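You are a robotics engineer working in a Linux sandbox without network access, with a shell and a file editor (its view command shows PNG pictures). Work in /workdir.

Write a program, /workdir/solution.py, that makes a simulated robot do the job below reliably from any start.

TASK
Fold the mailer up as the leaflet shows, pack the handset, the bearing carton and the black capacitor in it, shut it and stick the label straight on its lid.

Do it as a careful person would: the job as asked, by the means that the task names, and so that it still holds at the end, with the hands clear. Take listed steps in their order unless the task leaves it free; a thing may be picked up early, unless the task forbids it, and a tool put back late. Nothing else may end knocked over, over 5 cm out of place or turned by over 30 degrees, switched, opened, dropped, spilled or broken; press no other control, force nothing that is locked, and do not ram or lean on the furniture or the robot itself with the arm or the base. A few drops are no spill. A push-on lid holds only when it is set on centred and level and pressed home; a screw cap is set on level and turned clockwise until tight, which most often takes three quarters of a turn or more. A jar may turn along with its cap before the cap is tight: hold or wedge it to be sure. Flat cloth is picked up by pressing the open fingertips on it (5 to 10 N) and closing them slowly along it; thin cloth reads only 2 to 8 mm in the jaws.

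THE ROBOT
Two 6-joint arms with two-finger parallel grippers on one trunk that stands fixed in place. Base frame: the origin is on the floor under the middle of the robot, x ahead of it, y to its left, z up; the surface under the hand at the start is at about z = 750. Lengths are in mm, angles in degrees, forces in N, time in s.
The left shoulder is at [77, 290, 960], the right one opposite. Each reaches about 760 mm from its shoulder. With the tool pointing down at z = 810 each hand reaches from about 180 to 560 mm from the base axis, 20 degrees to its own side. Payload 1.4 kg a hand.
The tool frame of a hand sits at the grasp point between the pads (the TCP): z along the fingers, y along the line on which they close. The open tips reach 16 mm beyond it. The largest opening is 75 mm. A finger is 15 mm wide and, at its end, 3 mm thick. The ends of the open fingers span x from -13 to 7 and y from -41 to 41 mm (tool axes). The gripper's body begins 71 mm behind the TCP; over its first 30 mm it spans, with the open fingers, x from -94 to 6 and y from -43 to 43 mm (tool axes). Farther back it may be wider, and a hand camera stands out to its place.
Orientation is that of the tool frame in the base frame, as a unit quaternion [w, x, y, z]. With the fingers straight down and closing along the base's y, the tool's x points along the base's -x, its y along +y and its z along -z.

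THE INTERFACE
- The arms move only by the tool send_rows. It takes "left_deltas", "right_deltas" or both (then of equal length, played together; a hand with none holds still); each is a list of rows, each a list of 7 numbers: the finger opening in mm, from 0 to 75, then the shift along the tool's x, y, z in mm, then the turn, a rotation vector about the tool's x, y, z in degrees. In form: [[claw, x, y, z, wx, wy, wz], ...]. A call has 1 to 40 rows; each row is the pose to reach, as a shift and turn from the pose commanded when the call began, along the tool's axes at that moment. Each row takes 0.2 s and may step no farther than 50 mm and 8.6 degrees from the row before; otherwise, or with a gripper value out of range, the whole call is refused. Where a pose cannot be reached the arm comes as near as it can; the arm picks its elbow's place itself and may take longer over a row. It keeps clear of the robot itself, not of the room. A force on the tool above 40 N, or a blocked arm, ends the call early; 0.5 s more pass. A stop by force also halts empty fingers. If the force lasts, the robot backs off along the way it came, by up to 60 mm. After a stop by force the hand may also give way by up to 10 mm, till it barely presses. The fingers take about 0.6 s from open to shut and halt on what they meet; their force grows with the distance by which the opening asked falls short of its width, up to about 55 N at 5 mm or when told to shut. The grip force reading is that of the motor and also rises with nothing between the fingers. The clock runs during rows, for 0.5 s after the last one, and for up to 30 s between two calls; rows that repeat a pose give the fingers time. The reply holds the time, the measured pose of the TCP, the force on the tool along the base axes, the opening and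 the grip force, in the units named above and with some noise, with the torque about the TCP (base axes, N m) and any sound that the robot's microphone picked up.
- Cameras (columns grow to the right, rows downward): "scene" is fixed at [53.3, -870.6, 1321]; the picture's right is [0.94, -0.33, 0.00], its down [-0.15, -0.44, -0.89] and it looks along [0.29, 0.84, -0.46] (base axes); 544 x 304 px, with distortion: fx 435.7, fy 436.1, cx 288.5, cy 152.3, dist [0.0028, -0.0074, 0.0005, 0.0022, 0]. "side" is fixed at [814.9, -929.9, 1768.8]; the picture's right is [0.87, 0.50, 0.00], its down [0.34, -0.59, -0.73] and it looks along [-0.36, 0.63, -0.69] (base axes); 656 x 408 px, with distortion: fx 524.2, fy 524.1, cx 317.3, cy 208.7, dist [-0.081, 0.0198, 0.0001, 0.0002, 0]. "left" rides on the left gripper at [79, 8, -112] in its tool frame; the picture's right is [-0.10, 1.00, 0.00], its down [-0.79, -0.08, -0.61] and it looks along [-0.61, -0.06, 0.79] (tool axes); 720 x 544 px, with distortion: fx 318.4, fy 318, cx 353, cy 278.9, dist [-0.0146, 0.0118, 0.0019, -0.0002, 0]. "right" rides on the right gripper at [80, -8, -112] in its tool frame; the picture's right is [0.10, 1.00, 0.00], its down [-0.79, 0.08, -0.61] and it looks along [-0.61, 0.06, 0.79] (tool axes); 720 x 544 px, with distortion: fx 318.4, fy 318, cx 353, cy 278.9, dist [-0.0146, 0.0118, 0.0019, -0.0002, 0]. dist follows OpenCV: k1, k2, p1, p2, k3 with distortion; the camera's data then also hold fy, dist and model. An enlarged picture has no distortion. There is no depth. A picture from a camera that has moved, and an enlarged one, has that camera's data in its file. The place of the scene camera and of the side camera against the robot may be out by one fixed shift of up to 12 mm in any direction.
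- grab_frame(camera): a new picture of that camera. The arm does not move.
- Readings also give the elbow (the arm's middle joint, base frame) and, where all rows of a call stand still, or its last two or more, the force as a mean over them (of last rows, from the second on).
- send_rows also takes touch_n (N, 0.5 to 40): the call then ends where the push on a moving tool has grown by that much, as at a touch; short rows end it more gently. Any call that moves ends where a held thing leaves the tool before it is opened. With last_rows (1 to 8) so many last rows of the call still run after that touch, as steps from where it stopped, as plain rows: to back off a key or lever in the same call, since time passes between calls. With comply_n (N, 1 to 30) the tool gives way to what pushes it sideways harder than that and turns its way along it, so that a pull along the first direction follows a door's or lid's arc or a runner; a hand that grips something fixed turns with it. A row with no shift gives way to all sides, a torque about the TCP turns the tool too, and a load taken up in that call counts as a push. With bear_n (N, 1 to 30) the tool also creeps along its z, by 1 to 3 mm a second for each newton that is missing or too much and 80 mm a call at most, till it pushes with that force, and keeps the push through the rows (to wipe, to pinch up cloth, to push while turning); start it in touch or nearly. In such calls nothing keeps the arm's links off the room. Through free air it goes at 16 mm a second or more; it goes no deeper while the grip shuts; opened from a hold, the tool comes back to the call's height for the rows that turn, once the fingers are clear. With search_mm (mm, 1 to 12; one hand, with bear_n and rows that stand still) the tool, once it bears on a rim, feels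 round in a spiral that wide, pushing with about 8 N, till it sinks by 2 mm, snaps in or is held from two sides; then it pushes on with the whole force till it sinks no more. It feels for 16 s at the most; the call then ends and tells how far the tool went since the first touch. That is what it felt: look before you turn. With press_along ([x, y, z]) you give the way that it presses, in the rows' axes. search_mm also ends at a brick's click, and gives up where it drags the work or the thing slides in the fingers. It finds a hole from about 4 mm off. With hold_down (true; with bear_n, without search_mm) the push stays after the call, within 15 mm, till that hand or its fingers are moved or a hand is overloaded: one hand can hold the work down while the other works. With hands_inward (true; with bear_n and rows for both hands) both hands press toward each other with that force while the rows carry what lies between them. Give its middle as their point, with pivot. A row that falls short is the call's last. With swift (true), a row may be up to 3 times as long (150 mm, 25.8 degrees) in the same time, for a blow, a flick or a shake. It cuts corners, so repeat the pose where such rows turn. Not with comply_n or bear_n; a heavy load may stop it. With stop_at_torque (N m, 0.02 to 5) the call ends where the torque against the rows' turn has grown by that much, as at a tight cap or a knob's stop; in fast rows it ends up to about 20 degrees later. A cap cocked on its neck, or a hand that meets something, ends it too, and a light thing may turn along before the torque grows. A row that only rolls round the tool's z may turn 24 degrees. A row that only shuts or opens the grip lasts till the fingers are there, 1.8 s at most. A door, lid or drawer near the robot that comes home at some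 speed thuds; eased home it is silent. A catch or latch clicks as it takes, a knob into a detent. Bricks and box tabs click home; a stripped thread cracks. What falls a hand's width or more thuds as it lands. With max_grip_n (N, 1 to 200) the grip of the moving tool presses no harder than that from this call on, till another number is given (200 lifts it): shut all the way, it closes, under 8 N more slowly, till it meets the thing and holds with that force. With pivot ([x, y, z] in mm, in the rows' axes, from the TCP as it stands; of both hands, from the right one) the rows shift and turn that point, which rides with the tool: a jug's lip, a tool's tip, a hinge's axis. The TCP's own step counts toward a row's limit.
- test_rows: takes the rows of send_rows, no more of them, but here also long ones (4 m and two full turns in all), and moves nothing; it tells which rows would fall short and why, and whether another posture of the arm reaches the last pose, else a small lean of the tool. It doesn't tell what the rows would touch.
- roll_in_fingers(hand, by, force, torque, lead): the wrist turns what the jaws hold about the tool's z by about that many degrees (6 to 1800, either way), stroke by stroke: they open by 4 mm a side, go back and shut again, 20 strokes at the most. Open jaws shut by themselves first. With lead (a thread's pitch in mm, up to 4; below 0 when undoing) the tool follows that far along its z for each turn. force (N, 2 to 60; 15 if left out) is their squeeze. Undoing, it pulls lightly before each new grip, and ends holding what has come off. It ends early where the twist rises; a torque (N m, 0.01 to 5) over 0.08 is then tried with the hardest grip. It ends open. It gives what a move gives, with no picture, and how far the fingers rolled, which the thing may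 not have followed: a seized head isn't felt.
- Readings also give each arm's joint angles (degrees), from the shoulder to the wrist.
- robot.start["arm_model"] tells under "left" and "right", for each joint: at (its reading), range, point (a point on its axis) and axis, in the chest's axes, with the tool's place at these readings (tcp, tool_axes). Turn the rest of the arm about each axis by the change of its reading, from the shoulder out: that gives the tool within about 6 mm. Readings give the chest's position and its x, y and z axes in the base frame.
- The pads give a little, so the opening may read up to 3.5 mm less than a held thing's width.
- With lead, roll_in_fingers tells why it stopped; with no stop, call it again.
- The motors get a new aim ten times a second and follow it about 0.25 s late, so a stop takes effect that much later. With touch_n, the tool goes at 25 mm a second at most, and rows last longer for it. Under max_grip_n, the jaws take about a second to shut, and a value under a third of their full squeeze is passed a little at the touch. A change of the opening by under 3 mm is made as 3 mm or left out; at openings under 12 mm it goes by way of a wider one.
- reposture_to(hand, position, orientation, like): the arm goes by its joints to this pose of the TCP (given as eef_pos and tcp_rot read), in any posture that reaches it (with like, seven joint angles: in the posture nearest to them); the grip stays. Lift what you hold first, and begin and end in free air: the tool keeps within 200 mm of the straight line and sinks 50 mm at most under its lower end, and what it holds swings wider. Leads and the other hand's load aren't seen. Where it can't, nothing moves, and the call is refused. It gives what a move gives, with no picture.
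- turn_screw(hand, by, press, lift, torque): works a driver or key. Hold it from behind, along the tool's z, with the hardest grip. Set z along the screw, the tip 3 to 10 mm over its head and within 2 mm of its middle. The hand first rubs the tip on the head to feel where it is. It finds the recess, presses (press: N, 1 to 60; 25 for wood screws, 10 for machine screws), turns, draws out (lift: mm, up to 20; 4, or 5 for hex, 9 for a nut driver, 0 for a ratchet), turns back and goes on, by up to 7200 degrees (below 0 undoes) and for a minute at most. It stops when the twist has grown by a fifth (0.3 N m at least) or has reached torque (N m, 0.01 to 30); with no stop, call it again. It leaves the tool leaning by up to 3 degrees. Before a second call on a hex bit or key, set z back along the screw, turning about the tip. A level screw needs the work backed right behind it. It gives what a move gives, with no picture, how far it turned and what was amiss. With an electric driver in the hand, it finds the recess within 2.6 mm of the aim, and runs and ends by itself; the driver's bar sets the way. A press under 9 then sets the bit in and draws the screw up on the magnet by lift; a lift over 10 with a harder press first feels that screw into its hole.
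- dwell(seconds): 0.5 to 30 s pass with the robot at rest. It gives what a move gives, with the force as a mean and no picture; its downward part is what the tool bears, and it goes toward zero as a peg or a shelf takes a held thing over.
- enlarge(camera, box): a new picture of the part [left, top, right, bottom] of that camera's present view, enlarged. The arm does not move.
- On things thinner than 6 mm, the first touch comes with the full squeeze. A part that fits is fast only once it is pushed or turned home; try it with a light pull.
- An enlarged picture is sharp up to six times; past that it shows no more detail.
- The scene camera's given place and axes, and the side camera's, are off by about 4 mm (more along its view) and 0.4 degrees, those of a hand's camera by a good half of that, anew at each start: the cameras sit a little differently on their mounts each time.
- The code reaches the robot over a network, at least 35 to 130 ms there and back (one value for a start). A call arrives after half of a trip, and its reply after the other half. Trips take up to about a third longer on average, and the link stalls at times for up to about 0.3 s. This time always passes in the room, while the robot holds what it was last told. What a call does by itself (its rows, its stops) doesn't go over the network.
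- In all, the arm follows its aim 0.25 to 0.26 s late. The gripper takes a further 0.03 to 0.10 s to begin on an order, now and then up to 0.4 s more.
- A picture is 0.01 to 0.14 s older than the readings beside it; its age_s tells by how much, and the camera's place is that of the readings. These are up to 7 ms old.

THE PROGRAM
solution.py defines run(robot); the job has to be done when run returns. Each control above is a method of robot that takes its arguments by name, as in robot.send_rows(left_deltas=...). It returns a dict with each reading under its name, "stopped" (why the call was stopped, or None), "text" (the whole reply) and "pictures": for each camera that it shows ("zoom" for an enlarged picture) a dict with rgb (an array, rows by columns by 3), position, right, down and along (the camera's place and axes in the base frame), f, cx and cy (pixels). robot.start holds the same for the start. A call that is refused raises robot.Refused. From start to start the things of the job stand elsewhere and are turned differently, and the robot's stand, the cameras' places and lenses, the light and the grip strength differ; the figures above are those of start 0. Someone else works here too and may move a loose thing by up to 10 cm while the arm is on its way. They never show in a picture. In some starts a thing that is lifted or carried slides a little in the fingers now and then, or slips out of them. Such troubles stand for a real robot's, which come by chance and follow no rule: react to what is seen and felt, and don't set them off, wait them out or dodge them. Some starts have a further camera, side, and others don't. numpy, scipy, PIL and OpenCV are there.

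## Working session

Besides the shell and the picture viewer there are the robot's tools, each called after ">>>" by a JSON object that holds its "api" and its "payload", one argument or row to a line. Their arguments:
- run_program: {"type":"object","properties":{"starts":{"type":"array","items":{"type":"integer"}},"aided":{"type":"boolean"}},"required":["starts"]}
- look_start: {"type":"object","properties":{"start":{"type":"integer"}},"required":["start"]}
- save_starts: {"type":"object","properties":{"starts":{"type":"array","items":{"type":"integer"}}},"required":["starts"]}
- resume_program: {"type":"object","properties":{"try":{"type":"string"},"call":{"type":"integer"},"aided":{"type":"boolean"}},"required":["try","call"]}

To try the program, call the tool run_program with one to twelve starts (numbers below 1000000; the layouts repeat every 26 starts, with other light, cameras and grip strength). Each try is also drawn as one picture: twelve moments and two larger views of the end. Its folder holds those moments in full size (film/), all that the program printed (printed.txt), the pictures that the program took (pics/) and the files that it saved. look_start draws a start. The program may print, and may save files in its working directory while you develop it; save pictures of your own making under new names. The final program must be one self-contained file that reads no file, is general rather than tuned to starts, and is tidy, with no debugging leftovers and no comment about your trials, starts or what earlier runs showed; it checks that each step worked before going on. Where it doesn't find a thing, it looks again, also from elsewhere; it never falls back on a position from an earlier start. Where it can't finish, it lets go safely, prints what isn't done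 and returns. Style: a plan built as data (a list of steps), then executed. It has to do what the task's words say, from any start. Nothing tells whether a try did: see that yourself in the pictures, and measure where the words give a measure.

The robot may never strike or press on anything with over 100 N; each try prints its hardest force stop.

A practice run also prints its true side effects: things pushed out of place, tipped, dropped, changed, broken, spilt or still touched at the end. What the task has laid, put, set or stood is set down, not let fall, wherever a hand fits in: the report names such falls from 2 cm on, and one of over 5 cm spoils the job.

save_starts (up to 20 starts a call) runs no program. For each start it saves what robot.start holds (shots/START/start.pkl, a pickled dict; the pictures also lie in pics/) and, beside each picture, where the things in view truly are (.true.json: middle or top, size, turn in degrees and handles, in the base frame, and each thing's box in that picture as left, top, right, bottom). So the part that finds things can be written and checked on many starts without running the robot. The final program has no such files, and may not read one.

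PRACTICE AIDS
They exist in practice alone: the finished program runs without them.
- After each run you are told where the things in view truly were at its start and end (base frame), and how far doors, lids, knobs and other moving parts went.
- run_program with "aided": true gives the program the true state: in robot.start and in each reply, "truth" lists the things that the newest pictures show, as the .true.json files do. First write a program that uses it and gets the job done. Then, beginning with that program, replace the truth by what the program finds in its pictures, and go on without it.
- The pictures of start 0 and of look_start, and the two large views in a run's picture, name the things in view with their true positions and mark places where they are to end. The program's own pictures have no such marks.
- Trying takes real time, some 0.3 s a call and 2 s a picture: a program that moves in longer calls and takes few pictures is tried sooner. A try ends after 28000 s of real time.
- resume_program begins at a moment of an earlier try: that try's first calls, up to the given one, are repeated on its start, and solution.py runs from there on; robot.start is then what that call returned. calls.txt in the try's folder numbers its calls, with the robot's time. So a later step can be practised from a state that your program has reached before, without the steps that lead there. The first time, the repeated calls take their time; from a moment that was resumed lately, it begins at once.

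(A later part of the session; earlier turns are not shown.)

```bash
cd /workdir; cat sol/50_cell.py
```

```text
# ---------------------------------------------------------------------------- moving and looking

SHELF = block_cloud((120, 172), (-430, 430), (812, 858), 16)
MAST = np.array([30.0, 0.0])
SIGHT = unit((-0.35, 0, 0.94))      # the hand camera's clear line of sight, in the tool frame
FLAT_ON_BOARD = (8, 8, 0.3, 0.2, 0.2, 3)


class Cell:
    """The robot, and what it knows of the things before it."""

    def __init__(self, robot):
        self.robot = robot
        self.arms = {hand: Arm(hand) for hand in HANDS}
        self.mailer = None
        self.items = {}
        self.label = None
        self.edge = None
        self.unseen = block_cloud((200, 700), (-600, 500), (LABEL_Z, LABEL_Z), 25)
        self.fixed = {name: picture for name, picture in robot.start['pictures'].items() if name not in HANDS}
        self.corrections = {}
        self.clicks = 0
        self.note(robot.start)
        for hand, arm in self.arms.items():
            arm.command, arm.goal = read_pose(robot.start, hand), arm.joints
            arm.mount = inv(arm.command) @ camera_pose(robot.start['pictures'][hand])

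    def note(self, reply):
        self.clicks += str(reply.get('heard')).count('click')
        for hand, arm in self.arms.items():
            if hand + '_eef_pos' in reply:
                arm.joints = inverse(hand, read_pose(reply, hand))
                arm.width = reply[hand + '_gripper_width']
                arm.force = np.array(reply[hand + '_ft_force'])
        return reply

    # -- room

    def obstacles(self, hand, mailer=None, without=()):
        """Points on everything that this hand must keep clear of."""
        clouds = [(mailer or self.mailer).cloud(without), self.unseen]
        if 'other hand' not in without:
            clouds.append(self.arms[OTHER[hand]].cloud())
        for name, T in self.items.items():
            if name not in without:
                length, width, height = ITEMS[name][0]
                clouds.append(apply(T, block_cloud((-length / 2, length / 2), (-width / 2, width / 2), (0, height), 9)))
        if self.label is not None:
            clouds.append(apply(self.label, block_cloud(*FEEDER, 12)))
            if 'label' not in without:
                clouds.append(apply(self.label, block_cloud((-50, 50), (-50, 50), (0, 0), 10)))
        return np.vstack(clouds)

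    def room(self, hand, q, points, opening=None, touching=False):
        """How far a hand is from the points, the board and the robot's stand, up to 30 mm.

        A hand that is to touch something is granted the more, the nearer to its fingertips.
        """
        arm = self.arms[hand]
        frames, shape = arm.frames(q), arm.shape(opening)
        reach = (arm.opening if opening is None else opening) / 2

        def grant(local):
            away = np.linalg.norm(np.c_[local[:, 0] - TIP[0], abs(local[:, 1]) - reach, local[:, 2] - TIP[2]], axis=1)
            return (14 - 0.3 * away).clip(0, None) if touching else 0

        def distance(tool, cloud):
            local = apply(inv(tool), cloud)
            local = local[((local > shape.bounds[0]) & (local < shape.bounds[1])).all(1)]
            return (shape.distances(local) + grant(local)).min(initial=30)

        vertices = apply(frames[-1], shape.vertices)
        spheres = link_spheres(frames)
        high = points[points[:, 2] > spheres[:, 2].min() - 70]
        rooms = [distance(frames[-1], points),
                 (vertices[:, 2] - BOARD_Z + grant(shape.vertices)).min(),
                 np.linalg.norm(high[:, None] - spheres, axis=2).min(initial=70) - 40]
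        if vertices[:, 0].min() < 215:
            rooms += [distance(frames[-1], SHELF), distance(forward(hand, q), SHELF),
                      np.linalg.norm(vertices[:, :2] - MAST, axis=1).min() - 70,
                      np.linalg.norm(spheres[:, :2] - MAST, axis=1).min() - 110]
        if self.edge is not None:
            rooms.append((self.edge + BOARD_DEPTH + 0.4 * (vertices[:, 2] - BOARD_Z) - vertices[:, 0]).min())
        return min(rooms)

    def cost(self, hand, T, points, opening, apart):
        """What speaks against a working pose: little room, little reach, and a wrist near the other one."""
        arm, other = self.arms[hand], self.arms[OTHER[hand]]
        q = arm.readings_for(T)
        margin = joint_margin(q)
        room = self.room(hand, q, points, opening, touching=True) if margin > 3 else 0
        if room <= 3:
            return np.inf
        between = np.linalg.norm(apply(T, WRIST) - apply(other.target(), WRIST)) if apart else np.inf
        return max(0, 16 - room) ** 2 / 6 + max(0, 14 - margin) ** 2 / 10 + max(0, 220 - between) ** 2 / 400 + SIGN[hand] * T[1, 2]

    def refusal(self, hand, poses, forces):
        """The number of the first of these poses that the robot would not go to, or None."""
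        arm = self.arms[hand]
        path = [arm.readings_for(T) + arm.lead_for(T, force) for T, force in zip(poses, forces)]
        path = [*np.linspace(arm.goal, path[0], 6)[1:-1], *path]
        rows = [arm.row_to(forward(hand, within_range(q)), arm.opening) for q in path]
        short = re.search(r'short: row ([\d, ]+)', self.robot.test_rows(**{hand + '_deltas': rows})['text'])
        numbers = [int(n) - 5 for n in short[1].split(',')] if short else []
        return min((n for n in numbers if n >= 0), default=None)

    def choose(self, hand, options, place, scenes, opening=0, change=None, penalties=0.0, forces=None, steady=2):
        """The tool poses, one for each scene of obstacles, that leave most room and reach.

        place(option, k) gives an option's pose in scene k, or None. The same option serves throughout,
        unless change gives the costs of going from one to another after the steady first ones. With the
        forces that the fingertips will push with, the robot is asked whether it can do so beside the other arm.
        """
        stay = np.where(np.eye(len(options)), 0, np.inf)
        costs = np.array(np.broadcast_to(penalties, (len(scenes), len(options))), float)
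        poses = {}
        for _ in range(25):
            total, choices = np.zeros(len(options)), []
            for k, (points, jaws) in enumerate(zip(scenes, np.broadcast_to(opening, len(scenes)))):
                ways = total[:, None] + (stay if change is None or k < steady else change)
                choices.append(ways.argmin(0))
                total = ways.min(0)
                for i in np.flatnonzero(np.isfinite(total + costs[k])):
                    if (k, i) not in poses:
                        T = poses[k, i] = place(options[i], k)
                        costs[k, i] += np.inf if T is None else self.cost(hand, T, points, jaws, forces is not None)
                total += costs[k]
            if not np.isfinite(total.min()):
                break
            picks = [total.argmin()]
            for choice in choices[:0:-1]:
                picks.insert(0, choice[picks[0]])
            chosen = [poses[pick] for pick in enumerate(picks)]
            refused = None if forces is None else self.refusal(hand, chosen, np.broadcast_to(forces, (len(scenes), 3)))
            if refused is None:
                return chosen
            for (k, i), T in poses.items():
                if k == refused and T is not None and np.linalg.norm(apply(T, WRIST) - apply(chosen[k], WRIST)) < 30:
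                    costs[k, i] = np.inf
        raise Trouble(f'the {hand} hand has no room for its work')

    def route(self, hand, goal, points, wanted=12):
        """A path of joint readings from where the arm was sent last to a goal, round the obstacles."""
        arm = self.arms[hand]
        start = arm.goal
        room = lambda q: self.room(hand, q, points)
        ends = [(apply(arm.tool(q), TIP), min(wanted, room(q) - 1)) for q in (start, goal)]

        def free(a, b):
            count = int(max(abs(b - a) * (1, 1, 0.8, 0.6, 0.4, 0.25)) / 1.2) + 1
            for k in sorted(range(1, count + 1), key=lambda k: -(k & -k)):
                q = a + (b - a) * k / count
                tip = apply(arm.tool(q), TIP)
                if room(q) < min([wanted] + [least + 0.1 * np.linalg.norm(tip - end) for end, least in ends]):
                    return False
            return True

        if free(start, goal):
            return [goal]
        random = np.random.default_rng(0)
        trees = [[[start]], [[goal]]]
        for attempt in range(500):
            grown, facing = trees[attempt % 2], trees[1 - attempt % 2]
            branch = grown[random.integers(len(grown)) if attempt > 20 else 0]
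            T = arm.tool(branch[-1])
            outward = unit(UP - T[:3, 2] + (0, 0.4 * SIGN[hand], 0))
            shift = outward * random.uniform(20, 110) + random.normal(0, 15 + attempt / 8, 3)
            q = arm.readings_for(pose(shift) @ T @ pose(rotation=turn(random.normal(0, 4 + attempt / 20, 3))))
            if joint_margin(q) > 3 and free(branch[-1], q):
                grown.append(branch + [q])
                for far in sorted(facing, key=lambda path: len(path) * 20 + abs(path[-1] - q).sum())[:3]:
                    if free(q, far[-1]):
                        path = grown[-1] + far[::-1]
                        return (path[::-1] if attempt % 2 else path)[1:]
        raise Trouble(f'the {hand} hand finds no way to {np.round(arm.tool(goal)[:3, 3])}')

    # -- motion

    def commands_for(self, hand, path, speed):
        """The poses to command along a path of (joint readings, lead), and the time at each."""
        arm = self.arms[hand]
        poses = [arm.command]
        for point in path:
            length, angle = gap(forward(hand, arm.goal), forward(hand, point[0]))
            for q, lead in np.linspace((arm.goal, arm.lead), point, int(max(length / 12, angle / 3)) + 2)[1:]:
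                arm.heading = np.where(abs(q - arm.goal) > 0.05, np.sign(q - arm.goal), arm.heading)
                arm.goal, arm.lead = q, lead
                poses.append(forward(hand, within_range(q + lead + 0.7 * FRICTION * arm.heading)))
        gaps = np.array([gap(a, b) for a, b in zip(poses, poses[1:])])
        return poses, np.r_[0, np.cumsum(np.maximum(gaps[:, 0] / speed, gaps[:, 1] / min(speed / 2, 40)) + 1e-6)]

    def drive(self, paths, speed=60, wait=0, opening=None, **options):
        """Send hands together along paths of joint readings, at a speed in mm/s; the jaws go evenly to an opening."""
        commands = {hand: self.commands_for(hand, path, speed) for hand, path in paths.items()}
        strides = np.ones(int(np.ceil(max(clock[-1] for _, clock in commands.values()) / 0.2)) + (speed > 80))
        strides[[0, -1]] = 0.5 if speed > 80 else 1
        progress = np.r_[np.cumsum(strides) / strides.sum(), np.ones(round(wait / 0.2))]
        rows, jaws, count = {}, {}, len(progress)
        for hand, (poses, clock) in commands.items():
            places = np.interp(progress * clock[-1], clock, np.arange(len(poses)))
            rows[hand] = [blend(poses[k], poses[k + 1], p - k) for p in places for k in [min(int(p), len(poses) - 2)]]
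            arm = self.arms[hand]
            jaws[hand] = np.interp(progress, (0, 1), (arm.opening, arm.opening if opening is None else opening))
            arm.opening = jaws[hand][-1]
        first = 0
        while first < count:
            last = min([count, first + 40] + [k for hand, poses in rows.items() for k in range(first, count)
                                              if gap(self.arms[hand].command, poses[k])[1] > 165])
            deltas = {hand + '_deltas': list(map(self.arms[hand].row_to, poses[first:last], jaws[hand][first:last]))
                      for hand, poses in rows.items()}
            verdict = self.robot.test_rows(**deltas)['text']
            if 'every row' not in verdict:
                for hand in rows:
                    arm = self.arms[hand]
                    arm.goal = inverse(hand, arm.command) - arm.lead
                raise Trouble('a move is out of reach: ' + verdict[:300])
            reply = self.note(self.robot.send_rows(**deltas, **options))
            for hand, poses in rows.items():
                self.arms[hand].command = poses[last - 1]
                self.arms[hand].adrift |= f'{hand} hand out of reach' in reply['text']
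            first = last
            if reply['stopped']:
                for hand, arm in self.arms.items():
                    arm.command, arm.goal, arm.lead = read_pose(reply, hand), arm.joints, np.zeros(6)
                raise (Slip if 'held thing' in reply['stopped'] else Trouble)(reply['stopped'])
        return reply

    def path_through(self, hand, poses, forces=None):
        """Straight lines through true poses; the command leads by what makes the fingertips push with the forces."""
        arm = self.arms[hand]
        path, last, lead = [], arm.target(), arm.lead
        for k, T in enumerate(poses):
            before = lead
            if forces is not None:
                lead = arm.lead_for(T, np.broadcast_to(forces, (len(poses), 3))[k])
            length, angle = gap(last, T)
            shares = np.linspace(0, 1, int(max(length / 15, angle / 5)) + 2)[1:]
            path += [(arm.readings_for(blend(last, T, share)), before + share * (lead - before)) for share in shares]
            last = T
        return path

    def glide(self, hand, poses, forces=None, speed=60, wait=0, **options):
        return self.drive({hand: self.path_through(hand, poses, forces)}, speed, wait, **options)

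    def wait(self, seconds):
        self.note(self.robot.dwell(seconds=seconds))

    def miss(self, hand):
        """From where the fingertips are to where they were sent."""
        arm = self.arms[hand]
        return apply(arm.target(), TIP) - arm.tip()

    def settle(self, hand, within=1.0, tries=2):
        """Command beyond the goal by what the soft joints fall short."""
        arm = self.arms[hand]
        for _ in range(tries):
            miss = np.linalg.norm(self.miss(hand))
            if miss < within:
                break
            if miss > 16:
                raise Trouble(f'the {hand} hand is held up by something')
            self.drive({hand: [(arm.goal, arm.lead + arm.goal - arm.joints)]})

    def push_force(self, hand, direction):
        """The force along a direction that it takes to make up what the fingertips fall short."""
        torques = joint_torques(hand, self.arms[hand].goal, direction)
        return self.miss(hand) @ direction / (1000 * (torques ** 2 / STIFFNESS).sum())

    def grip(self, hand, opening, force=200, wait=0.6):
        arm = self.arms[hand]
        arm.opening = opening
        self.drive({hand: [(arm.goal, arm.lead)]}, wait=wait, max_grip_n=force)
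        return arm.width

    def travel(self, hand, T, opening=None, speed=200, without=()):
        """Go through free air to a pose; the fingers take their opening on the way."""
        arm = self.arms[hand]
        final = arm.opening if opening is None else opening
        arm.opening = max(arm.opening, final)
        try:
            path = self.route(hand, arm.readings_for(T), self.obstacles(hand, without=without))
        finally:
            arm.opening = final
        self.drive({hand: [(q, np.zeros(6)) for q in path]}, speed)
        if arm.adrift:
            arm.command, arm.adrift = forward(hand, arm.joints + FRICTION * arm.heading), False
            self.drive({hand: [(arm.goal, arm.lead)]})

    # -- sight

    def view(self, camera):
        """A new picture with the arms left out of it; a fixed camera is enlarged on the mailer."""
        if camera in HANDS:
            picture = self.note(self.robot.grab_frame(camera=camera))['pictures'][camera]
            view = View(picture, self.arms[camera].camera())
        else:
            whole = View(self.fixed[camera])
            pixels = whole.project(self.mailer.cloud())
            half = whole.size * min(0.5, ((np.ptp(pixels, axis=0) / 2 + 22) / whole.size).max())
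            middle = ((pixels.min(0) + pixels.max(0)) / 2).clip(half, whole.size - half)
            box = [float(v) for v in (*(middle - half), *(middle + half))]
            picture = self.note(self.robot.enlarge(camera=camera, box=box))['pictures']['zoom']
            view = View(picture, self.corrections.get(camera, np.eye(4)) @ camera_pose(picture), (1.0, 0.08))
        for hand, arm in self.arms.items():
            frames = arm.frames(arm.joints)
            view.hide([apply(frames[-1], part) for part in arm.shape(arm.width).parts])
            if hand != camera:
                joints = [F[:3, 3] for F in frames[:5]] + [link_spheres(frames)[0]]
                ball = corners((-36, 36), (-36, 36), (-36, 36))
                view.hide([np.vstack([ball + a, ball + b]) for a, b in zip(joints[1:], joints[2:])])
        return view

    def vantage(self, hand, target, distance=260, heading=None, lean=20, mailer=None, beside=NOTHING):
        """The nearest pose from which a hand's camera looks at a target, leaning about so."""
        arm = self.arms[hand]
        points = np.vstack([self.obstacles(hand, mailer), beside])
        wish = aim(-40 * SIGN[hand] if heading is None else heading, lean, 0)[:, 2]
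        options = []
        for h, l, s in product(range(-180, 180, 30), (0, 15, 30, 45, 60), range(-180, 180, 30)):
            R = aim(h, l, s)
            off = np.degrees(np.arccos(min(1, R @ SIGHT @ wish)))
            if off < 35 and (l or not h):
                for far in (distance, distance + 50):
                    q = arm.readings_for(at(target - far * R @ SIGHT, R, arm.mount[:3, 3]))
                    options.append((2 * off + 0.4 * (far - distance) + 0.5 * abs(q - arm.goal).max(), q))
        for _, q in sorted(options, key=lambda option: option[0]):
            if joint_margin(q) > 4 and self.room(hand, q, points) > 22:
                return arm.tool(q)
        raise Trouble(f'the {hand} hand cannot look at {np.round(target)}')

    def look(self, cameras, angle_doubt=None, floor_doubt=FLAT_ON_BOARD):
        """Measure the mailer anew; angle_doubt names the creases that may have moved."""
        views = [self.view(camera) for camera in (*cameras, *self.corrections)]
        self.mailer, left, share = track_mailer(views, self.mailer, floor_doubt, angle_doubt or {})
        if share < 0.4:
            raise Trouble('the mailer is not where it should be')
        return left
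```

```bash
cd /workdir; cat sol/60_survey.py sol/70_skills.py
```

```text
# ---------------------------------------------------------------------------- getting to know the place

STATIONS = 7


def park(cell, hand):
    """Take a hand out of the way, to its own side."""
    s = SIGN[hand]
    cell.travel(hand, at((330, 400 * s, 950), aim(0, 10, 0)))


def find_mailer(cell):
    """Find the flat blank roughly, in the first pictures or else from above the board."""
    views = [View(picture) for picture in cell.robot.start['pictures'].values()]
    cell.mailer = Mailer(lying(450, 0, 0))
    for hand in (*HANDS, None):
        floor = find_blank(views, range(-180, 180, 4))
        if floor is not None:
            cell.mailer = Mailer(floor)
            return
        if hand:
            cell.travel(hand, cell.vantage(hand, np.array([450, 150 * SIGN[hand], BOARD_Z]), 330))
            views = [cell.view(hand)]
    raise Trouble('the blank is not to be seen')


def calibration_poses(cell, hand):
    """Poses that show the blank from as many different postures as can be."""
    arm, points = cell.arms[hand], cell.obstacles(hand)
    random = np.random.default_rng(1)
    options = []
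    for _ in range(3000):
        R = aim(random.uniform(-180, 180), random.uniform(0, 50), random.uniform(-180, 180))
        target = cell.mailer.point('floor', *random.uniform((-20, -70), (130, 70)))
        q = arm.readings_for(at(target - random.uniform(270, 340) * R @ SIGHT, R, arm.mount[:3, 3]))
        if (R @ SIGHT)[2] < -0.72 and joint_margin(q) > 8 and cell.room(hand, q, points) > 25:
            options.append(q)
            if len(options) == 90:
                break
    chosen = [arm.goal]
    while options and len(chosen) <= STATIONS:
        novelty = [min(np.linalg.norm((q - p) * (1, 1, 1, 1, 1, 0.5)) for p in chosen) for q in options]
        chosen.append(options.pop(np.argmax(novelty)))
    return [arm.tool(q) for q in sorted(chosen[1:], key=lambda q: q[5])]


def calibrate_arms(cell):
    """Learn each arm's errors from how its camera sees the flat blank."""
    sightings, shifts = [], {}
    for hand in ('right', 'left'):
        park(cell, hand)
    for hand, arm in cell.arms.items():
        views = []
        for T in calibration_poses(cell, hand):
            cell.travel(hand, T, 75)
            view = cell.view(hand)
            view.doubt = (25, 5)
            views.append(view)
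            floor = find_blank([view], cell.mailer.yaw() + np.arange(-12, 13, 3))
            if floor is not None:
                seen, _, share = fit_mailer([view], Mailer(floor), np.full(6, 1e-3), {}, (30, 20, 12, 8, 5, 3, 3))
                if share > 0.6:
                    sightings.append((hand, arm.joints, inv(seen.floor) @ view.camera))
        if sum(sighting[0] == hand for sighting in sightings) < 4:
            raise Trouble(f'the {hand} camera sees too little of the blank')
        shifts[hand] = fingertip_shift(views, arm)
        park(cell, hand)
    floor, misfit = calibrate(cell.arms, sightings, shifts, cell.mailer.floor)
    if misfit > 1.5:
        raise Trouble('the pictures of the blank do not agree')
    cell.mailer = Mailer(floor)
    for camera in cell.fixed:
        view = cell.view(camera)
        given, view.doubt = view.camera, (14, 0.6)
        if fit_mailer([view], cell.mailer, np.full(6, 1e-3), {}, (45, 30, 20, 12, 8, 5, 3, 3))[2] > 0.6:
            cell.corrections[camera] = view.camera @ inv(given)


def views_from_above(cell, hand, spots):
    """One more picture each time, from above the next spot."""
    views = []
    for x, y in spots:
        with suppress(Trouble):
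            cell.travel(hand, cell.vantage(hand, np.array([x, y, BOARD_Z]), 310, heading=0, lean=15))
            views.append(cell.view(hand))
            yield views


def on_board(cell):
    return lambda x, y: cell.edge - 10 < x < cell.edge + BOARD_DEPTH


def spot_item(cell, name, views, allowed, z=BOARD_Z):
    size, colour = ITEMS[name]
    T, match = find_block(views, colour, size, z, allowed)
    if match > 0.4:
        cell.items[name] = T
    return match > 0.4


def find_items(cell):
    """Find the board's near edge and the three items."""
    x, y = cell.mailer.point('back', 83, 0)[:2]
    for views in views_from_above(cell, 'left', np.add((x, y), [(-120, 300), (-20, 380), (-20, 200), (-150, 450), (-150, 100)])):
        cell.edge = cell.edge or find_board_edge(views, y + 150)
        if cell.edge and len(views) > 1 and all([spot_item(cell, name, views, on_board(cell)) for name in ITEMS]):
            return park(cell, 'left')
    raise Trouble('not all items are to be seen')


def spot_label(cell, views):
    label, match = find_block(views, 'white', (LABEL, LABEL, 0), LABEL_Z, on_board(cell))
    if match > 0.4:
        cell.label = pose(label[:3, 3], rz(wrap(yaw_of(label), 90)))
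    return match > 0.4


def find_label(cell):
    near = cell.mailer.point('back', 83, 0) + (-60, -320, 0) if cell.label is None else cell.label[:3, 3]
    for views in views_from_above(cell, 'right', near[:2] + [(0, 0), (-70, 70), (-40, -100), (60, 120)]):
        if len(views) > 1 and spot_label(cell, views):
            cell.unseen = NOTHING
            return
    raise Trouble('the label is not to be seen')


def survey(cell):
    find_items(cell)
    find_label(cell)
    park(cell, 'right')
# ---------------------------------------------------------------------------- what a hand can do

FINGER_ENDS = corners((-7.6, 5), (-3, 3), (16,))
PINCH_FORCE = 25
PIN_FORCE = 16
SET_SHARE = 0.59      # so much of a fold stays in the card
SWEEP_LEANS = (15, 30, 45, 57)
CREASE_STIFFNESS = {'front': 5.6, 'back': 5.6, 'lid': 6.0, 'tuck': 2.8, 'wing': 3.0, 'ear': 0.7}    # N mm per degree


def nearer_first(point):
    return sorted(HANDS, key=lambda hand: -SIGN[hand] * (point[1] + 20))


def leaning(cell, leans, step=30):
    """All ways to hold the tool at these leans, square to the mailer."""
    return [aim(cell.mailer.yaw() + heading, lean, spin) for lean in leans for heading in (range(0, 360, step) if lean else (0,))
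            for spin in range(0, 360, step)]


def swivel_costs(rotations, most=35):
    rotations = np.array(rotations)
    apart = np.degrees(np.arccos(((np.einsum('aij,bij->ab', rotations, rotations) - 1) / 2).clip(-1, 1)))
    return np.where(apart <= most, 0.2 * apart, np.inf)


def standing(point, rotation, normal=UP):
    """The pose in which the shut fingertips just touch a surface at a point."""
    T = at(point, rotation)
    return pose(-normal * ((apply(T, FINGER_ENDS) - point) @ normal).min()) @ T


def backed(T, distance):
    return T @ pose((0, 0, -distance))


def raised(T, height):
    return pose(height * UP) @ T


def swept_by(cell, hand, poses, opening=0):
    """Points on a hand in all of these poses."""
    arm = cell.arms[hand]
    return thinned(np.vstack([arm.cloud(arm.readings_for(T), opening) for T in poses]))


def watch(cell, hand, height=30):
    """Stand back to the hand's own side, its camera on the mailer."""
    target = cell.mailer.point('floor', 10, 30 * SIGN[hand], height)
    cell.travel(hand, cell.vantage(hand, target, 310, heading=cell.mailer.yaw() - 60 * SIGN[hand], lean=36 + height / 5))


def come_down(cell, hand, T, force, height=25, most=6):
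    """Set the shut fingertips down at a pose and press with a force."""
    cell.travel(hand, raised(T, height), 0)
    cell.glide(hand, [raised(T, 4)])
    cell.settle(hand, 2, 1)
    cell.glide(hand, [T, T], [ZERO, -force * UP], 40, wait=0.2)
    if cell.miss(hand)[2] > most:
        raise Trouble(f'the {hand} hand finds nothing to press on')


def lift_off(cell, hand, height=25):
    T = cell.arms[hand].target()
    cell.glide(hand, [T, raised(T, height)], ZERO, 70)


def pin_pose(cell, hand, points, states=(), leans=(0, 15, 30, 42), toward=UP, without=(), beside=NOTHING):
    """How to press on one of these points, clear of the states to come; the hand would lie toward a direction."""
    later = thinned(np.vstack([beside] + [cell.obstacles(hand, state, without) for state in (cell.mailer, *states)]))
    options = list(product(points, leaning(cell, leans, 15)))
    place = lambda option, k: raised(standing(*option), 25 * k)
    penalties = np.array([10 * (1 + R[:, 2] @ unit(toward)) for _, R in options])
    penalties += np.repeat(range(len(points)), len(options) // len(points))
    return cell.choose(hand, options, place, [later, cell.obstacles(hand, without=without)], penalties=penalties)[0]


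def pinch_poses(cell, hand, panel, spot, states, headings, bends=None, flips=(1, -1), opening=0, without=(), through=()):
    """How to hold a panel by its faces at a spot in each state; the jaws may turn it to any of the bends.

    With an opening, two poses come first: before and around the panel as it is now.
    through names further panels that lie between the fingers.
    """
    options = list(product(headings, flips, bends or [cell.mailer.angles[panel]]))
    grips = [pose((*spot, 0), rz(heading) @ [[0, 0, 1], [flip, 0, 0], [0, flip, 0]]) for heading, flip, _ in options]
    first = 2 * (opening > 0)
    states = [states[0]] * first + list(states)
    scenes = [cell.obstacles(hand, state, without + (panel, *through) * (k >= first)) for k, state in enumerate(states)]
    place = lambda i, k: backed(states[k].folded({panel: options[i][2]}).poses[panel] @ grips[i], 45 * (k < first - 1))
    change = [[0.2 * abs(a[2] - b[2]) if a[:2] == b[:2] and abs(a[2] - b[2]) < 21 else np.inf for a in options] for b in options]
    return cell.choose(hand, range(len(options)), place, scenes, [opening] * first + [5] * (len(states) - first),
                       np.array(change), np.array([abs(bend - cell.mailer.angles[panel]) / 20 for _, _, bend in options]))


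def pinch(cell, hand, grip, opening=30):
    cell.travel(hand, backed(grip, 45), opening)
    cell.glide(hand, [grip])
    cell.settle(hand, 2, 1)
    cell.grip(hand, 0, PINCH_FORCE, 1.2)


def holding(cell, hand, panel, measured=False):
    """Gives, for a state of the mailer, the pose of the hand that holds this panel."""
    arm = cell.arms[hand]
    grip = inv(cell.mailer.poses[panel]) @ (arm.tool() if measured else arm.target())
    return lambda state: state.poses[panel] @ grip


def let_go(cell, hand, opening=30, distance=45):
    cell.grip(hand, opening)
    cell.glide(hand, [backed(cell.arms[hand].target(), distance)], ZERO, 90)


def push_through(cell, hand, poses, forces, speed=60, most=10):
    """Follow poses against the expected forces; what the fingertips fall short of one adds to the push."""
    extra = 0.0
    for k, (T, force) in enumerate(zip(poses, forces)):
        way, last = unit(force), k == len(poses) - 1
        for _ in range(2 + last):
            cell.glide(hand, [T], force + extra * way, speed)
            extra = np.clip(extra + 0.9 * cell.push_force(hand, way), -np.linalg.norm(force), most)
            print('      push %.1f %+.1f' % (np.linalg.norm(force), extra), cell.miss(hand), end='')
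            if abs(cell.miss(hand) @ way) < (2 if last else 6):
                break
    print()


def insist(cell, hand, T, force, speed, **options):
    """Go on to a pose though what is between the fingers gives way."""
    for _ in range(5):
        with suppress(Slip):
            return cell.glide(hand, [T], force, speed, **options)
    raise Trouble(f'the {hand} hand does not get on')


def sprung_back(angle):
    """Where a crease comes to rest after it was held at an angle."""
    return max(0.0, min(SET_SHARE * angle, angle - 24))


def overfold(angle):
    return angle / SET_SHARE


@lru_cache(maxsize=None)
def finger_cloud():
    """Points along the edges of the shut fingers."""
    edges = [(x, s * thick, 16 - height) for height, width, thick in FINGER for x in (5, 5 - width) for s in (1, -1)]
    return np.vstack([spaced(a, b, 4) for a, b in zip(edges, edges[4:])])


def behind(mailer, panel, spot, rotation):
    """The shut fingers, their tips under a spot, just touching a panel's outer face; the tips' gap; the lever of the touch."""
    frame, (_, point, axis, outline) = mailer.poses[panel], PANELS[panel]
    T = at(mailer.point(panel, *spot), rotation)
    fingers = apply(inv(frame) @ T, finger_cloud())
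    fingers = fingers[inside(outline, fingers)]
    depth = fingers[:, 2].max()
    touch = fingers[fingers[:, 2] > depth - 1].mean(0) * (1, 1, 0)
    return pose(-(depth + CARD / 2) * frame[:3, 2]) @ T, depth, np.linalg.norm(np.cross(touch - point, axis))


def sweep_poses(cell, hand, panel, spot, states, forces, leans=SWEEP_LEANS, ending=None, beside=NOTHING):
    """How to come in behind a panel and push it through the states, at one spot or at one for each.

    Two poses of approach come first.
    """
    rotations = leaning(cell, leans)
    spots = np.broadcast_to(spot, (len(states), 2))[[0, 0, *range(len(states))]]
    states = [states[0], states[0], *states]
    scenes = [np.vstack([cell.obstacles(hand, state, (panel,) * (k > 1)), beside]) for k, state in enumerate(states)]
    touches = [[behind(state, panel, spot, R) for R in rotations] for state, spot in zip(states[2:], spots[2:])]
    touches = touches[:1] * 2 + touches
    depths, levers = np.array([[touch[1:] for touch in row] for row in touches]).transpose(2, 0, 1)

    def place(i, k):
        T = touches[k][i][0]
        return T if k > 1 else backed(pose(-8 * states[k].poses[panel][:3, 2]) @ T, 40 * (k == 0))

    wanted = np.array([[0.85 * lever_of(panel, spot)] for spot in spots])
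    penalties = np.where(depths < 32, depths / 2 + (wanted - levers).clip(0, None) ** 2 / 8, np.inf)
    if ending is not None:
        penalties[-1] += swivel_costs([ending, *rotations])[0, 1:]
    return cell.choose(hand, range(len(rotations)), place, scenes, change=swivel_costs(rotations), penalties=penalties,
                       forces=[ZERO, ZERO, *forces], steady=3)


def stages(mailer, crease, end, step=20):
    """The states on the way to a crease's angle."""
    return [mailer.folded({crease: angle}) for angle in spaced(mailer.angles[crease], end, step)]


def crease_moment(crease, angle, rest):
    """The moment in N mm that holds a crease at an angle, if it would rest at another."""
    return CREASE_STIFFNESS[crease.split()[-1]] * (angle - max(rest, sprung_back(angle)))


def lever_of(panel, spot):
    _, point, axis, _ = PANELS[panel]
    return np.linalg.norm(np.cross((*spot, 0) - point, axis))


def push_forces(states, panel, spot):
    """The forces with which a fingertip pushes a panel; it lifts as little as its friction allows."""
    forces = []
    for state in states:
        normal = state.poses[panel][:3, 2]
        way = unit(normal * (1, 1, 0.4 if normal[2] > 0 else 1))
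        moment = crease_moment(panel, state.angles[panel], states[0].angles[panel])
        forces.append(way / (way @ normal) * moment / lever_of(panel, spot))
    return np.array(forces)


def sweep(cell, hand, panel, spot, end, rest, yielding=None, leans=SWEEP_LEANS):
    """Push a panel over to an angle, hold it there and let it spring back to about its rest.

    yielding gives the angles to which other creases give way in the second half of the push.
    """
    start = cell.mailer.angles
    states = [state.folded({crease: np.interp(state.angles[panel], (60, 130), (start[crease], angle))
                            for crease, angle in (yielding or {}).items()}) for state in stages(cell.mailer, panel, end)]
    forces = push_forces(states, panel, spot)
    poses = sweep_poses(cell, hand, panel, spot, states, forces, leans)
    cell.travel(hand, poses[0], 0)
    cell.glide(hand, poses[1:3])
    push_through(cell, hand, poses[3:], forces[1:])
    cell.mailer = states[-1]
    snap(cell, 'pushed', ())
    cell.wait(4)
    back = [T for T, state in zip(poses[1:], [cell.mailer.folded({panel: states[0].angles[panel] - 12}), *states])
            if state.angles[panel] > rest - 38][::-1]
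    cell.glide(hand, back[1:] + [backed(back[-1], 40)], ZERO, 90)
    cell.mailer = cell.mailer.folded({panel: rest})
```

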